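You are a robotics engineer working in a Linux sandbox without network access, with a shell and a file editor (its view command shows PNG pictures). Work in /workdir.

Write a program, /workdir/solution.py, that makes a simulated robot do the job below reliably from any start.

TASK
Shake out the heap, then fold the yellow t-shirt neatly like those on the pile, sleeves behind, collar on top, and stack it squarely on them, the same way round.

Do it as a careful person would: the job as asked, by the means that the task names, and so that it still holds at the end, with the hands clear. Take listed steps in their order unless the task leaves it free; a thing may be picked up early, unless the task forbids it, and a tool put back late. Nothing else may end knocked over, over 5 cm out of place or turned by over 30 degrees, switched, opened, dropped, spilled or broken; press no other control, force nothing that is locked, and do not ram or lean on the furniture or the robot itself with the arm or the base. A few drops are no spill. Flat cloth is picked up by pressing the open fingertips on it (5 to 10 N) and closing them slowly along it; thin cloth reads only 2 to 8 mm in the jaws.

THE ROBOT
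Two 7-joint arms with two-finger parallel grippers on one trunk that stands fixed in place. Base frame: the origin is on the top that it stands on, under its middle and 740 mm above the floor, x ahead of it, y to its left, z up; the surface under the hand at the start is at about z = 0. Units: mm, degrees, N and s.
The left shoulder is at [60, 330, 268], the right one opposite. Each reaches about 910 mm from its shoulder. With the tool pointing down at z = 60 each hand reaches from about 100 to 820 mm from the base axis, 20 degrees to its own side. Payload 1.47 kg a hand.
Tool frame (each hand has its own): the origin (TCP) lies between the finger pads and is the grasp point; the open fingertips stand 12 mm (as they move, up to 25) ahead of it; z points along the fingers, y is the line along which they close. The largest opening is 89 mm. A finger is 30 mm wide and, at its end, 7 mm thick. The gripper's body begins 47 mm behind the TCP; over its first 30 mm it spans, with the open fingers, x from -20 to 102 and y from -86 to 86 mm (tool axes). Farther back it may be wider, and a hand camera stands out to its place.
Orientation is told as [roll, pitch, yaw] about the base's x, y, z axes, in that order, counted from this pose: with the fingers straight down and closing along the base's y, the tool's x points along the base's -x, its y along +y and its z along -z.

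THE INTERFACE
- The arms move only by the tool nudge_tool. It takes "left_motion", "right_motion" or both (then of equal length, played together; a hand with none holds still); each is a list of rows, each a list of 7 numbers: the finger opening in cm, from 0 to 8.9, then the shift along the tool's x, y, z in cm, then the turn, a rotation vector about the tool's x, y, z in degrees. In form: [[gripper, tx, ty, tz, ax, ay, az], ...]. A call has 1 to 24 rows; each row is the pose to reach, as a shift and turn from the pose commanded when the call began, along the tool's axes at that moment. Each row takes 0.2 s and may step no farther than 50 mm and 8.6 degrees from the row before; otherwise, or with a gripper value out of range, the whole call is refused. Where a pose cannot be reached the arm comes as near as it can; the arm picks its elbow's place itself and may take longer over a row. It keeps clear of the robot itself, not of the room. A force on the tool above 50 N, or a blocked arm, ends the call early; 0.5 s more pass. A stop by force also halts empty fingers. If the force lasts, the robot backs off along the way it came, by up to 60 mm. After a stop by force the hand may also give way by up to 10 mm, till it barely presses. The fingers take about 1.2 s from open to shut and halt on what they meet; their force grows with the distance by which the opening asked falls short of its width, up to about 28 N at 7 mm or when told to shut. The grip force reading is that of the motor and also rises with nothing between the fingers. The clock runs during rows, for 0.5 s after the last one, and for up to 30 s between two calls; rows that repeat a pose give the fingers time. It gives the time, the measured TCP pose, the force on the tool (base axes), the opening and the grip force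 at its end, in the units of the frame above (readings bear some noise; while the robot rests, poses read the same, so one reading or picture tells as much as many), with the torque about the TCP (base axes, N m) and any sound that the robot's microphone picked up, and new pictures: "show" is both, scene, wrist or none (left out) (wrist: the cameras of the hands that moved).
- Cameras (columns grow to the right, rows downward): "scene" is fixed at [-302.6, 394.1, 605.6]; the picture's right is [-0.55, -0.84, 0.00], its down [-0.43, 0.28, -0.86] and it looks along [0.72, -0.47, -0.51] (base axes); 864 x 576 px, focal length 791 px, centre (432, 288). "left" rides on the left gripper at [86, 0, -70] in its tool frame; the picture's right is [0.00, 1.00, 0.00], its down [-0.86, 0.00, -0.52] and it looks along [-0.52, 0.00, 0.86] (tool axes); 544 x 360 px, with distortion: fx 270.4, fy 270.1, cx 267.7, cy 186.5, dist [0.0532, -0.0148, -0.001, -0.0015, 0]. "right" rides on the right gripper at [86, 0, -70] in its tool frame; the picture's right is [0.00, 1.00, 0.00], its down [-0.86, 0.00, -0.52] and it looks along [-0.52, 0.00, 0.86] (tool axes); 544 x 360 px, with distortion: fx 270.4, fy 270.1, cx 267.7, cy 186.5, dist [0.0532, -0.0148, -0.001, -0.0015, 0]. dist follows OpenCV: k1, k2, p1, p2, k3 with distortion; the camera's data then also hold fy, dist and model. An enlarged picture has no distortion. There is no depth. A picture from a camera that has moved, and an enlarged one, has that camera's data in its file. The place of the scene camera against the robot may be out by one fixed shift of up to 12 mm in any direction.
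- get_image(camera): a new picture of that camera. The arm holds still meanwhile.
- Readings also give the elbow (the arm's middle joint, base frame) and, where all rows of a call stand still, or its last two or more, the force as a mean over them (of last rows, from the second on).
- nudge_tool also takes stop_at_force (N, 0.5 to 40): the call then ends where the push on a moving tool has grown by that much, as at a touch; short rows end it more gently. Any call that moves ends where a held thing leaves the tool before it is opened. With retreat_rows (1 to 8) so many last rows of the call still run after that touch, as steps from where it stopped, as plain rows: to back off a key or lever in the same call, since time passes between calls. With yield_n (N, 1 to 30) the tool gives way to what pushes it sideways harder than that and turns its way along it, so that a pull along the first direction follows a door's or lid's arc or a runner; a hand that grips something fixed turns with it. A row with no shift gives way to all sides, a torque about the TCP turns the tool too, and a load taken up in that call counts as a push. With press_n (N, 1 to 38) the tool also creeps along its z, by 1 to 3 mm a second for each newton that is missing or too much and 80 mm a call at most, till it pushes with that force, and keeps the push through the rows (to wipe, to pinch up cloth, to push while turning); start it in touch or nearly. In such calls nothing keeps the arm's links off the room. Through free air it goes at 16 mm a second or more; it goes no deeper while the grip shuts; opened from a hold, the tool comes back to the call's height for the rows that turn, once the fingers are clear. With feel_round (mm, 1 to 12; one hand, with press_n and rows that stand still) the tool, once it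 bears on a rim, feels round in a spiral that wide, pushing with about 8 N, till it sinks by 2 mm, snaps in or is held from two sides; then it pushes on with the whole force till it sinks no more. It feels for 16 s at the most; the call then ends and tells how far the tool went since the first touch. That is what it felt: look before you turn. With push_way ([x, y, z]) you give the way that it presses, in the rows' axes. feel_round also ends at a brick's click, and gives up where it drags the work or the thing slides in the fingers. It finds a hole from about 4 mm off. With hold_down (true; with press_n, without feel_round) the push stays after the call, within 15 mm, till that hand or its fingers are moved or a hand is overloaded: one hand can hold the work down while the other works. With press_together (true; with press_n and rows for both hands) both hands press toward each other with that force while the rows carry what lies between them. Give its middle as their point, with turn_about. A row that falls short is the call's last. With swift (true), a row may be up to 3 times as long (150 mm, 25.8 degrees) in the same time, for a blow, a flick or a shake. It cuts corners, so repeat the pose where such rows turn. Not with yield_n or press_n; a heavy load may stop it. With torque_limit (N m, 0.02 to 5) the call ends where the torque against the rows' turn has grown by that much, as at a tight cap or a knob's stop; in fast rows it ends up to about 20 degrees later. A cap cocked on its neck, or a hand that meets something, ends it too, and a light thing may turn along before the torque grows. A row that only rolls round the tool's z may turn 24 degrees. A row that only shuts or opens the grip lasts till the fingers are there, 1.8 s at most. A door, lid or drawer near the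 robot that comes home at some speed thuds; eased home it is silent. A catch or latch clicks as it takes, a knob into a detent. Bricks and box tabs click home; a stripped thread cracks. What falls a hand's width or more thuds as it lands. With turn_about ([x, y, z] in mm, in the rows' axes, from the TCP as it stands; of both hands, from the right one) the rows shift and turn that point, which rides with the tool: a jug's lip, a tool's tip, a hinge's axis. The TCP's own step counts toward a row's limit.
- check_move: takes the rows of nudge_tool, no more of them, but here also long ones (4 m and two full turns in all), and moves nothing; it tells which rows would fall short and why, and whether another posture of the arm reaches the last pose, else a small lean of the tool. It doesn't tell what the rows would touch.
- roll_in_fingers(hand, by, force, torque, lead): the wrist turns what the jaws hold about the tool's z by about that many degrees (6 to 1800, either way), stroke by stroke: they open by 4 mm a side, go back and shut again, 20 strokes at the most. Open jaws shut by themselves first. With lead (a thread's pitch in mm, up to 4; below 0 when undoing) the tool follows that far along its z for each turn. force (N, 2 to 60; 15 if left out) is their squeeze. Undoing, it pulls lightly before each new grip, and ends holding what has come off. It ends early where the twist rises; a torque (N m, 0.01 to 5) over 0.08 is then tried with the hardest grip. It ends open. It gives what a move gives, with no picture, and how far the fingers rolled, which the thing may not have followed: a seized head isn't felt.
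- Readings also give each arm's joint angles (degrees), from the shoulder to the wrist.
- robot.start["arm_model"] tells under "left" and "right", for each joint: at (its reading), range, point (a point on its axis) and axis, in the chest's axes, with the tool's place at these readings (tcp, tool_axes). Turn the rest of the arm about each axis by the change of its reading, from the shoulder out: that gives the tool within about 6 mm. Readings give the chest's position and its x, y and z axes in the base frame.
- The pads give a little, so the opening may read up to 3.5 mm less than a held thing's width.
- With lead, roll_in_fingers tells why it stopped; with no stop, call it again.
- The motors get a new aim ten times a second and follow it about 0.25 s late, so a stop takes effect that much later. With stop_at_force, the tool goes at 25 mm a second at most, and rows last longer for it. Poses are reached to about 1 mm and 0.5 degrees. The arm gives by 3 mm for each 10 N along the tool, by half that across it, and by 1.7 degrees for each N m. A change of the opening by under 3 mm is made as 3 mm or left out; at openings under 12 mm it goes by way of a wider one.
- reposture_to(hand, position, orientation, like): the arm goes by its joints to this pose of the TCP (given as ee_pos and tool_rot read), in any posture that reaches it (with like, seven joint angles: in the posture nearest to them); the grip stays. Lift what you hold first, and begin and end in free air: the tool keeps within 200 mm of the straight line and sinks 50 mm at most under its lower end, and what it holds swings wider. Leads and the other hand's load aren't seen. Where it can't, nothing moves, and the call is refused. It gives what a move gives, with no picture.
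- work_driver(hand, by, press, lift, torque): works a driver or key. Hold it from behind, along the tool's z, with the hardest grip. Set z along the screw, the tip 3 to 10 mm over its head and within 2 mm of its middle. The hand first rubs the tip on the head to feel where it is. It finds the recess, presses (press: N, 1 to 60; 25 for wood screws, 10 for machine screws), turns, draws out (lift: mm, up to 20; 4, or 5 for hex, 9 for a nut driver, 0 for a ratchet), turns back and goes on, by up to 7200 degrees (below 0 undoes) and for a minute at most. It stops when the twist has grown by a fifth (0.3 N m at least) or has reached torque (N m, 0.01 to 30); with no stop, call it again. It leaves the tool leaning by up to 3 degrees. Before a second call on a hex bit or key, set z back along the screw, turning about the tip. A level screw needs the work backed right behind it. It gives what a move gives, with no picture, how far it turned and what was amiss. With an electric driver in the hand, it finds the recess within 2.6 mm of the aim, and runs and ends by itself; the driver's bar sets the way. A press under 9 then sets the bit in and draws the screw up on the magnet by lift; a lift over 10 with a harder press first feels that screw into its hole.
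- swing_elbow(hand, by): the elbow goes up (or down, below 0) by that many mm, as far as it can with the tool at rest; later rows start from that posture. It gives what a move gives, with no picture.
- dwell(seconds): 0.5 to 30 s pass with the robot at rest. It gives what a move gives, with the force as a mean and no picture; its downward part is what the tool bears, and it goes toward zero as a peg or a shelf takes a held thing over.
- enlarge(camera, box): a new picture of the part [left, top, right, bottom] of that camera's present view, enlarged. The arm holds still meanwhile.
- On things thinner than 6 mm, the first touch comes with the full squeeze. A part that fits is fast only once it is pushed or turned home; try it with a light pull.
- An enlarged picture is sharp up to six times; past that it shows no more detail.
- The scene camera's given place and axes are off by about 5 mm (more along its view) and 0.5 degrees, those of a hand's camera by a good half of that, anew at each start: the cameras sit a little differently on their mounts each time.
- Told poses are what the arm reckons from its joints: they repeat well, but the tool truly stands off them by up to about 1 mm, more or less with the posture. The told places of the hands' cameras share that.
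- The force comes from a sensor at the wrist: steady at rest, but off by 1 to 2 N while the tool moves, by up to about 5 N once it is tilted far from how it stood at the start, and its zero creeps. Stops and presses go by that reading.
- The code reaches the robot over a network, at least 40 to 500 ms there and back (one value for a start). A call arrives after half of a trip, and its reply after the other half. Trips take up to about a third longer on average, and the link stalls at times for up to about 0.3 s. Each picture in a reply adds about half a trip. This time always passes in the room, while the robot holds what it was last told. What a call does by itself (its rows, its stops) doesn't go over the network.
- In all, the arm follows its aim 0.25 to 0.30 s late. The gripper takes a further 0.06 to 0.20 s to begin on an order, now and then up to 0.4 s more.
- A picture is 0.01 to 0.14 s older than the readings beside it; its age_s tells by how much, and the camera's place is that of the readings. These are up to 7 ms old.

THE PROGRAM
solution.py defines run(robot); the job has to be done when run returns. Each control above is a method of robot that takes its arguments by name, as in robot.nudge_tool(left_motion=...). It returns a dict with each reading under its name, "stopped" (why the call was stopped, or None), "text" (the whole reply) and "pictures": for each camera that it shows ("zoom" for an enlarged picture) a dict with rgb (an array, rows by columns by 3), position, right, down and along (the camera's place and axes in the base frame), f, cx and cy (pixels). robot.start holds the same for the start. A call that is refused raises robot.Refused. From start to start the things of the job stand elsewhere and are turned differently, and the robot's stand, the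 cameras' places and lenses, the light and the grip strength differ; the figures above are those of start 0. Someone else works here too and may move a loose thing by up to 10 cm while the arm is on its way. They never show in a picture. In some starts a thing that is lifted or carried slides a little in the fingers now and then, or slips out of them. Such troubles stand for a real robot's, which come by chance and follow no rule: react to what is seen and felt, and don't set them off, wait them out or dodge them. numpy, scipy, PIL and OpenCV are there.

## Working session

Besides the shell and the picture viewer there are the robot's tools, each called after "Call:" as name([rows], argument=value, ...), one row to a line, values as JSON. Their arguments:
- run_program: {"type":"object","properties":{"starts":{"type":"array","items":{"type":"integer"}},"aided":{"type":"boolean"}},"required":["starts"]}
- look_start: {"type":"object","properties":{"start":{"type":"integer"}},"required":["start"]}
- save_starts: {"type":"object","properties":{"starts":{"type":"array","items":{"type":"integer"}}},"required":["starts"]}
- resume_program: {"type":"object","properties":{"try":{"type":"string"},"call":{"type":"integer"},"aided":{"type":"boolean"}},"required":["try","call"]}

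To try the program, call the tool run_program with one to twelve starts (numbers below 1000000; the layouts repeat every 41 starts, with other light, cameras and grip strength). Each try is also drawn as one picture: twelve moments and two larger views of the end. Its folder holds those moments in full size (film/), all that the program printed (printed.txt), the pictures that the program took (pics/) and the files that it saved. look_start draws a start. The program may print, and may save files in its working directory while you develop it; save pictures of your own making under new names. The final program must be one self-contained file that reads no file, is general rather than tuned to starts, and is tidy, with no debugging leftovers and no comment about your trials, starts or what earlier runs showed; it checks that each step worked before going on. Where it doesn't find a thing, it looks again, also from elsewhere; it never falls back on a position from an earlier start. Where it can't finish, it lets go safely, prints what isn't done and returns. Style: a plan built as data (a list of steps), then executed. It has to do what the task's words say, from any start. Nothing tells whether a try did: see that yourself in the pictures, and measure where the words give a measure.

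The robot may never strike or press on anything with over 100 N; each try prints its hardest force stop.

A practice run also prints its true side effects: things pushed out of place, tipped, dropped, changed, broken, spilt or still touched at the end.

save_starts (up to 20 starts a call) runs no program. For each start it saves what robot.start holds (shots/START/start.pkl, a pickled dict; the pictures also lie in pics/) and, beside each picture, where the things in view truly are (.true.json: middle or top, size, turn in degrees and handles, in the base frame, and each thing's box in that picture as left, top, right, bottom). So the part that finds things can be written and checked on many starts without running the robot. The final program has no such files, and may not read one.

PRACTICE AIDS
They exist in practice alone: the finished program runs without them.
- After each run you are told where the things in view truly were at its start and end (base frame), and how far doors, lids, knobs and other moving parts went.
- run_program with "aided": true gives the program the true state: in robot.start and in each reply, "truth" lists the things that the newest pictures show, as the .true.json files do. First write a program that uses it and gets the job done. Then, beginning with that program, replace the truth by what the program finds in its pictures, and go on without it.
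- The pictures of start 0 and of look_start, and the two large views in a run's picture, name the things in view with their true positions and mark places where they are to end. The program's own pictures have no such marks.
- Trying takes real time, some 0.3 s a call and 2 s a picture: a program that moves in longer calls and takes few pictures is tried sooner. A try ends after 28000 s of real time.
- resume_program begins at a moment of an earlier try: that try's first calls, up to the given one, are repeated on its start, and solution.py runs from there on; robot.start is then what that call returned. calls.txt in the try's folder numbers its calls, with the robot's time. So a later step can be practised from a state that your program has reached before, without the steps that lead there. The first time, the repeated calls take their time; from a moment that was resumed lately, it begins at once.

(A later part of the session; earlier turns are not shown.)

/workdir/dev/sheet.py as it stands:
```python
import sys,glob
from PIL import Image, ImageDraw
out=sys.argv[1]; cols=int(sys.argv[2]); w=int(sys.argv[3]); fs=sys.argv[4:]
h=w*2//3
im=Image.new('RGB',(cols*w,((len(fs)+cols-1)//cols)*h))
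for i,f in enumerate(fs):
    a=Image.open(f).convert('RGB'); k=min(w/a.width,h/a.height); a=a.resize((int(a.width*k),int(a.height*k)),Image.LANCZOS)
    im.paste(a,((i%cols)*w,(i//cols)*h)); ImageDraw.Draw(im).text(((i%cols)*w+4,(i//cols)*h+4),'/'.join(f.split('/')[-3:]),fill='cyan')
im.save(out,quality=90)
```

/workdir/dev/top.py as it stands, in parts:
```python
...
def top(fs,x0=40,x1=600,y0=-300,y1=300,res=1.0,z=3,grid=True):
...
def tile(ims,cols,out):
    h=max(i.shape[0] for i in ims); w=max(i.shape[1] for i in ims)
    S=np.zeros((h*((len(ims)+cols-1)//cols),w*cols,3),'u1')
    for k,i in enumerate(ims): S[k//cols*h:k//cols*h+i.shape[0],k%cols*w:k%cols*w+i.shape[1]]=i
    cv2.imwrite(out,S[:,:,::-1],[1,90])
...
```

View /workdir/pics/a.jpg

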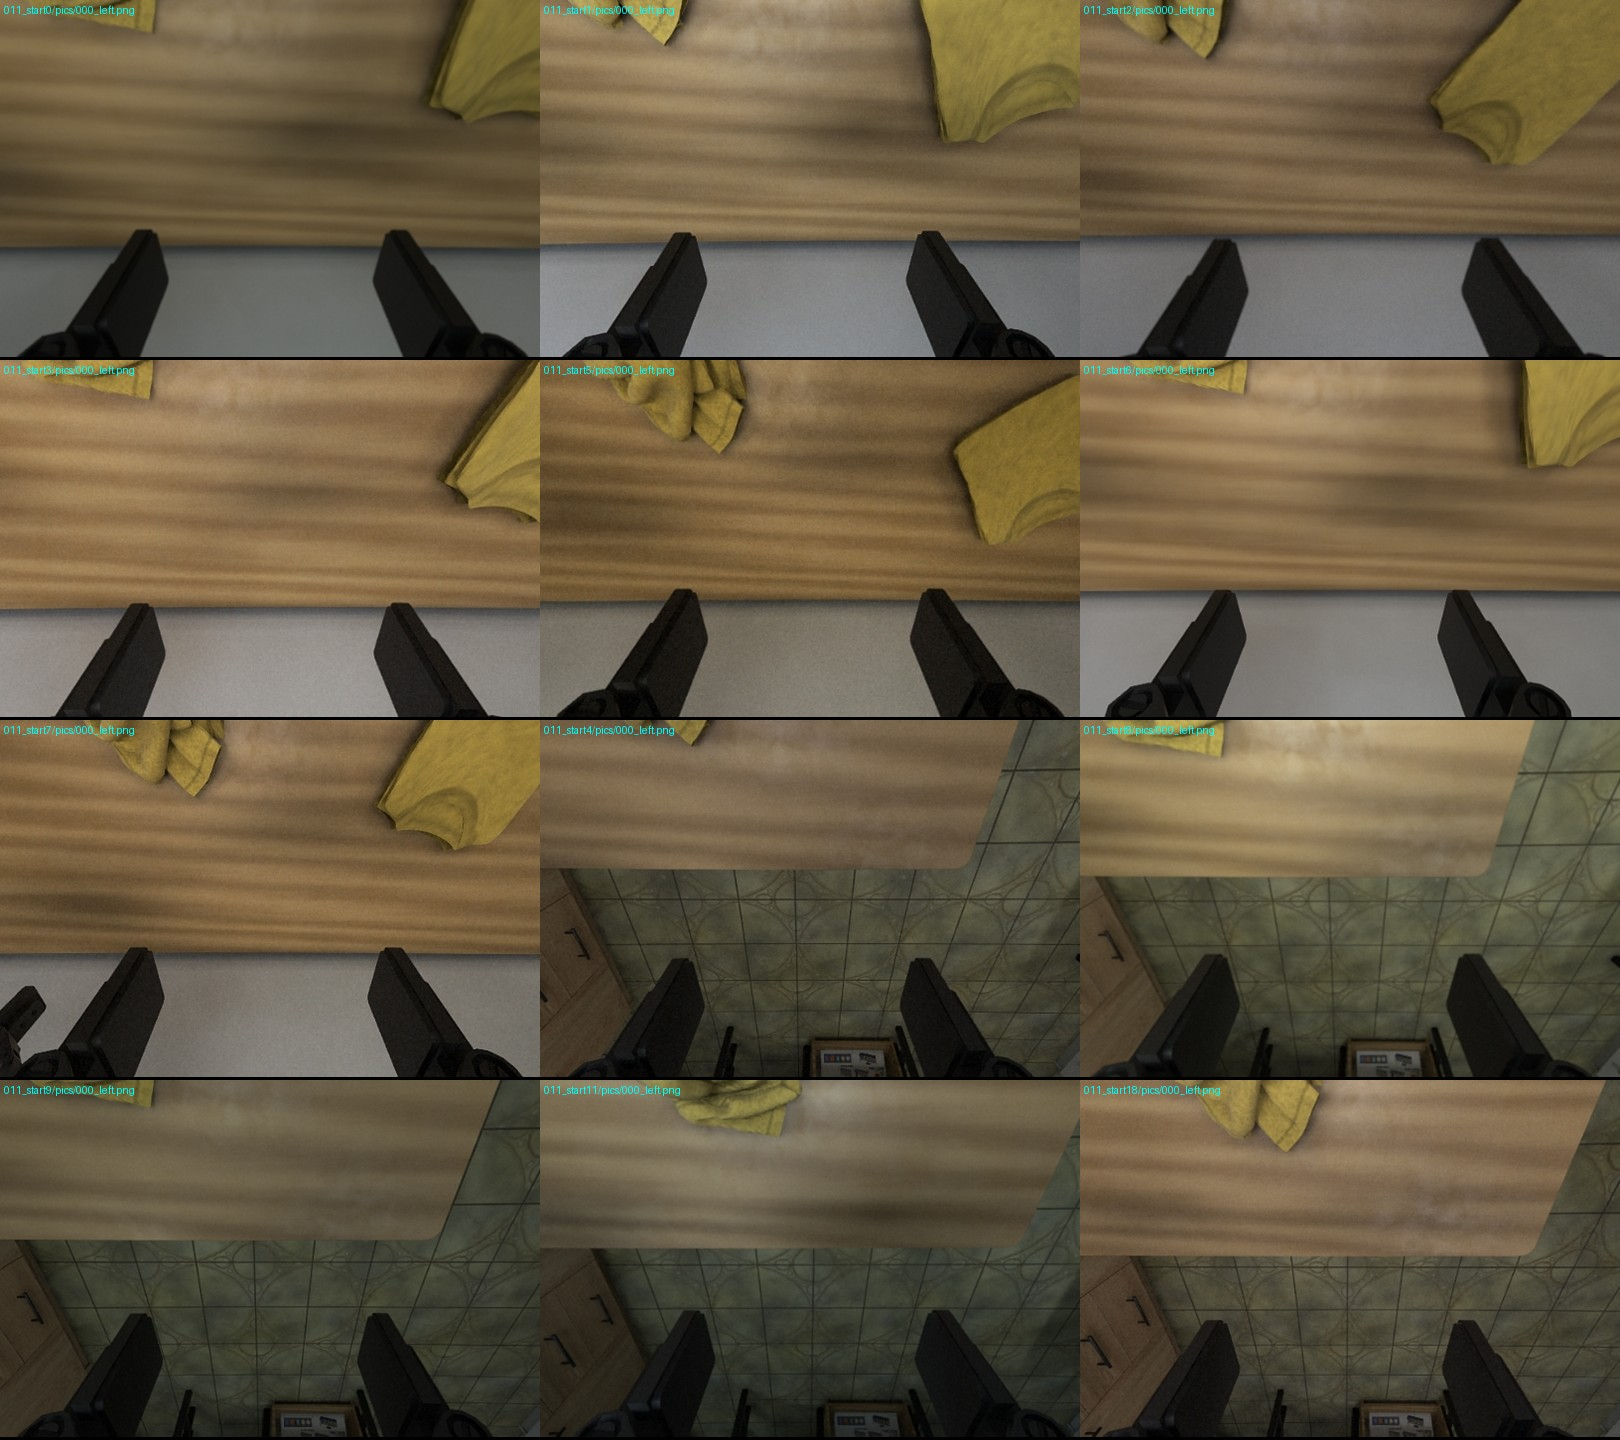

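```bash
cd /workdir; python dev/sheet.py pics/a.jpg 3 500 $(for s in 0 2 5; do echo runs/011_start$s/pics/002_left.png; done; for s in 4 8 9 11 18; do echo runs/011_start$s/pics/002_right.png; done; echo runs/011_start8/pics/000_scene.png); cat shots/17/pics/*true.json | head -60
```

```text
{"time_s": 0.0, "things": [{"name": "yellow t-shirt", "centre": [241.0, -48.0, 32.0], "corners": [[341.0, 23.0, 4.0], [292.0, 53.0, 4.0], [124.0, -96.0, 8.0], [197.0, -147.0, 2.0]], "top_z": 111.0, "own_corners": [[237.0, 31.0, 1.0], [246.0, -41.0, 1.0], [143.0, -97.0, 1.0], [318.0, 7.0, 1.0]], "lies_open": 0.21, "neck": [219.0, -132.0, 5.0], "box": [16, -5, 229, 67]}, {"name": "folded yellow t-shirt", "centre": [176.0, -502.0, 31.0], "size": [189.0, 229.0, 21.0], "yaw": 94.0, "tilt": 0, "foot_top_z": [21.0, 42.0]}, {"name": "folded yellow t-shirt", "centre": [163.0, -509.0, 10.0], "size": [189.0, 229.0, 21.0], "yaw": 91.0, "tilt": 0, "foot_top_z": [-2.0, 22.0]}]}{"time_s": 0.0, "things": [{"name": "yellow t-shirt", "centre": [241.0, -48.0, 32.0], "corners": [[341.0, 23.0, 4.0], [292.0, 53.0, 4.0], [124.0, -96.0, 8.0], [197.0, -147.0, 2.0]], "top_z": 111.0, "own_corners": [[237.0, 31.0, 1.0], [246.0, -41.0, 1.0], [143.0, -97.0, 1.0], [318.0, 7.0, 1.0]], "lies_open": 0.21, "neck": [219.0, -132.0, 5.0], "box": [395, -5, 550, 51]}, {"name": "folded yellow t-shirt", "centre": [176.0, -502.0, 31.0], "size": [189.0, 229.0, 21.0], "yaw": 94.0, "tilt": 0, "foot_top_z": [21.0, 42.0]}, {"name": "folded yellow t-shirt", "centre": [163.0, -509.0, 10.0], "size": [189.0, 229.0, 21.0], "yaw": 91.0, "tilt": 0, "foot_top_z": [-2.0, 22.0]}]}{"time_s": 0.0, "things": [{"name": "yellow t-shirt", "centre": [241.0, -48.0, 32.0], "corners": [[341.0, 23.0, 4.0], [292.0, 53.0, 4.0], [124.0, -96.0, 8.0], [197.0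, -147.0, 2.0]], "top_z": 111.0, "own_corners": [[237.0, 31.0, 1.0], [246.0, -41.0, 1.0], [143.0, -97.0, 1.0], [318.0, 7.0, 1.0]], "lies_open": 0.21, "neck": [219.0, -132.0, 5.0], "box": [303, 399, 531, 561]}, {"name": "folded yellow t-shirt", "centre": [176.0, -502.0, 31.0], "size": [189.0, 229.0, 21.0], "yaw": 94.0, "tilt": 0, "foot_top_z": [21.0, 42.0], "box": [0, 465, 2, 504]}, {"name": "folded yellow t-shirt", "centre": [163.0, -509.0, 10.0], "size": [189.0, 229.0, 21.0], "yaw": 91.0, "tilt": 0, "foot_top_z": [-2.0, 22.0], "box": [0, 480, 5, 520]}]}
```

View /workdir/pics/a.jpg

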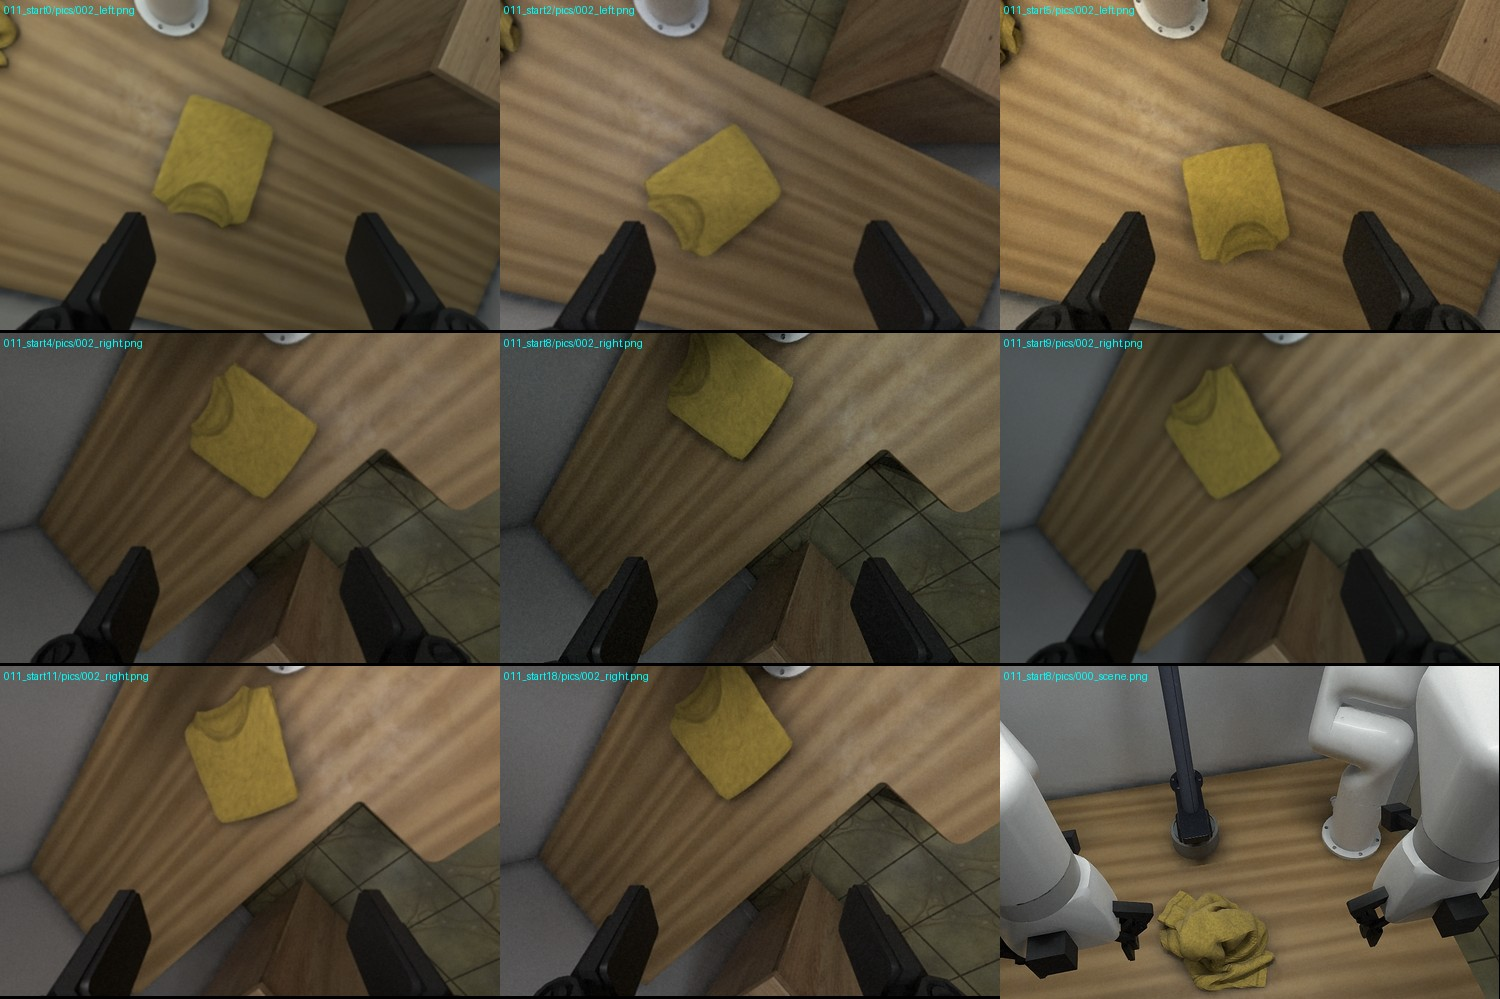

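```bash
cd /workdir; cat dev/top.py; python - <<'E'
import sys; sys.path.insert(0,'dev')
from top import *
ims=[]
for s,h in ((0,'left'),(5,'left'),(8,'right'),(11,'right')):
    ims.append(top([f'runs/011_start{s}/pics/002_{h}.png'],-250,700,*((200,1000) if h=='left' else (-1000,-200)),res=2,z=0))
tile(ims,4,'pics/a.jpg')
E
```

```text
import sys,glob,re
sys.path.insert(0,'/workdir/dev')
from ortho import *
def top(fs,x0=40,x1=600,y0=-300,y1=300,res=1.0,z=3,grid=True):
    X,Y=np.meshgrid(np.arange(x1,x0,-res),np.arange(y1,y0,-res),indexing='ij')
    best=np.zeros(X.shape); M=np.zeros(X.shape+(3,),'u1')
    for f in fs:
        c=load(f); im,ok,u,v=ortho(c,X,Y,z)
        fing=(v>222)&(((u>20)&(u<180))|((u>365)&(u<530))) if 'dist' in c else np.zeros_like(ok)
        w=ok*np.where(fing,1e-3,1)/(1+np.hypot(u-272,v-180))
        M[w>best]=im[w>best]; best=np.maximum(w,best)
    if grid:
        for x in range(-200,900,100):
            r=int((x1-x)/res)
            if 0<=r<M.shape[0]: M[r,::6]=255; cv2.putText(M,str(x),(0,r),0,.35,(0,255,255))
        for y in range(-1100,1200,100):
            r=int((y1-y)/res)
            if 0<=r<M.shape[1]: M[::6,r]=255; cv2.putText(M,str(y),(r,10),0,.35,(0,255,255))
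    cv2.putText(M,fs[0].split('/')[-3]+' '+fs[0].split('/')[-1][:3],(5,M.shape[0]-6),0,.45,(0,255,255))
    return M
def tile(ims,cols,out):
    h=max(i.shape[0] for i in ims); w=max(i.shape[1] for i in ims)
    S=np.zeros((h*((len(ims)+cols-1)//cols),w*cols,3),'u1')
    for k,i in enumerate(ims): S[k//cols*h:k//cols*h+i.shape[0],k%cols*w:k%cols*w+i.shape[1]]=i
    cv2.imwrite(out,S[:,:,::-1],[1,90])
def pairs(run):
    fs=sorted(f for f in glob.glob(run+'/pics/*t.png') if '/000_' not in f); G={}
    for f in fs: G.setdefault(f.split('/')[-1][:3],[]).append(f)
    return list(G.values())
if __name__=='__main__':
    cols=int(sys.argv[1]); res=float(sys.argv[2]); sel=eval('slice(%s)'%sys.argv[3])
    tile([top(p,res=res) for r in sys.argv[4:] for p in pairs(r)[sel]],cols,'/workdir/pics/a.jpg')
```

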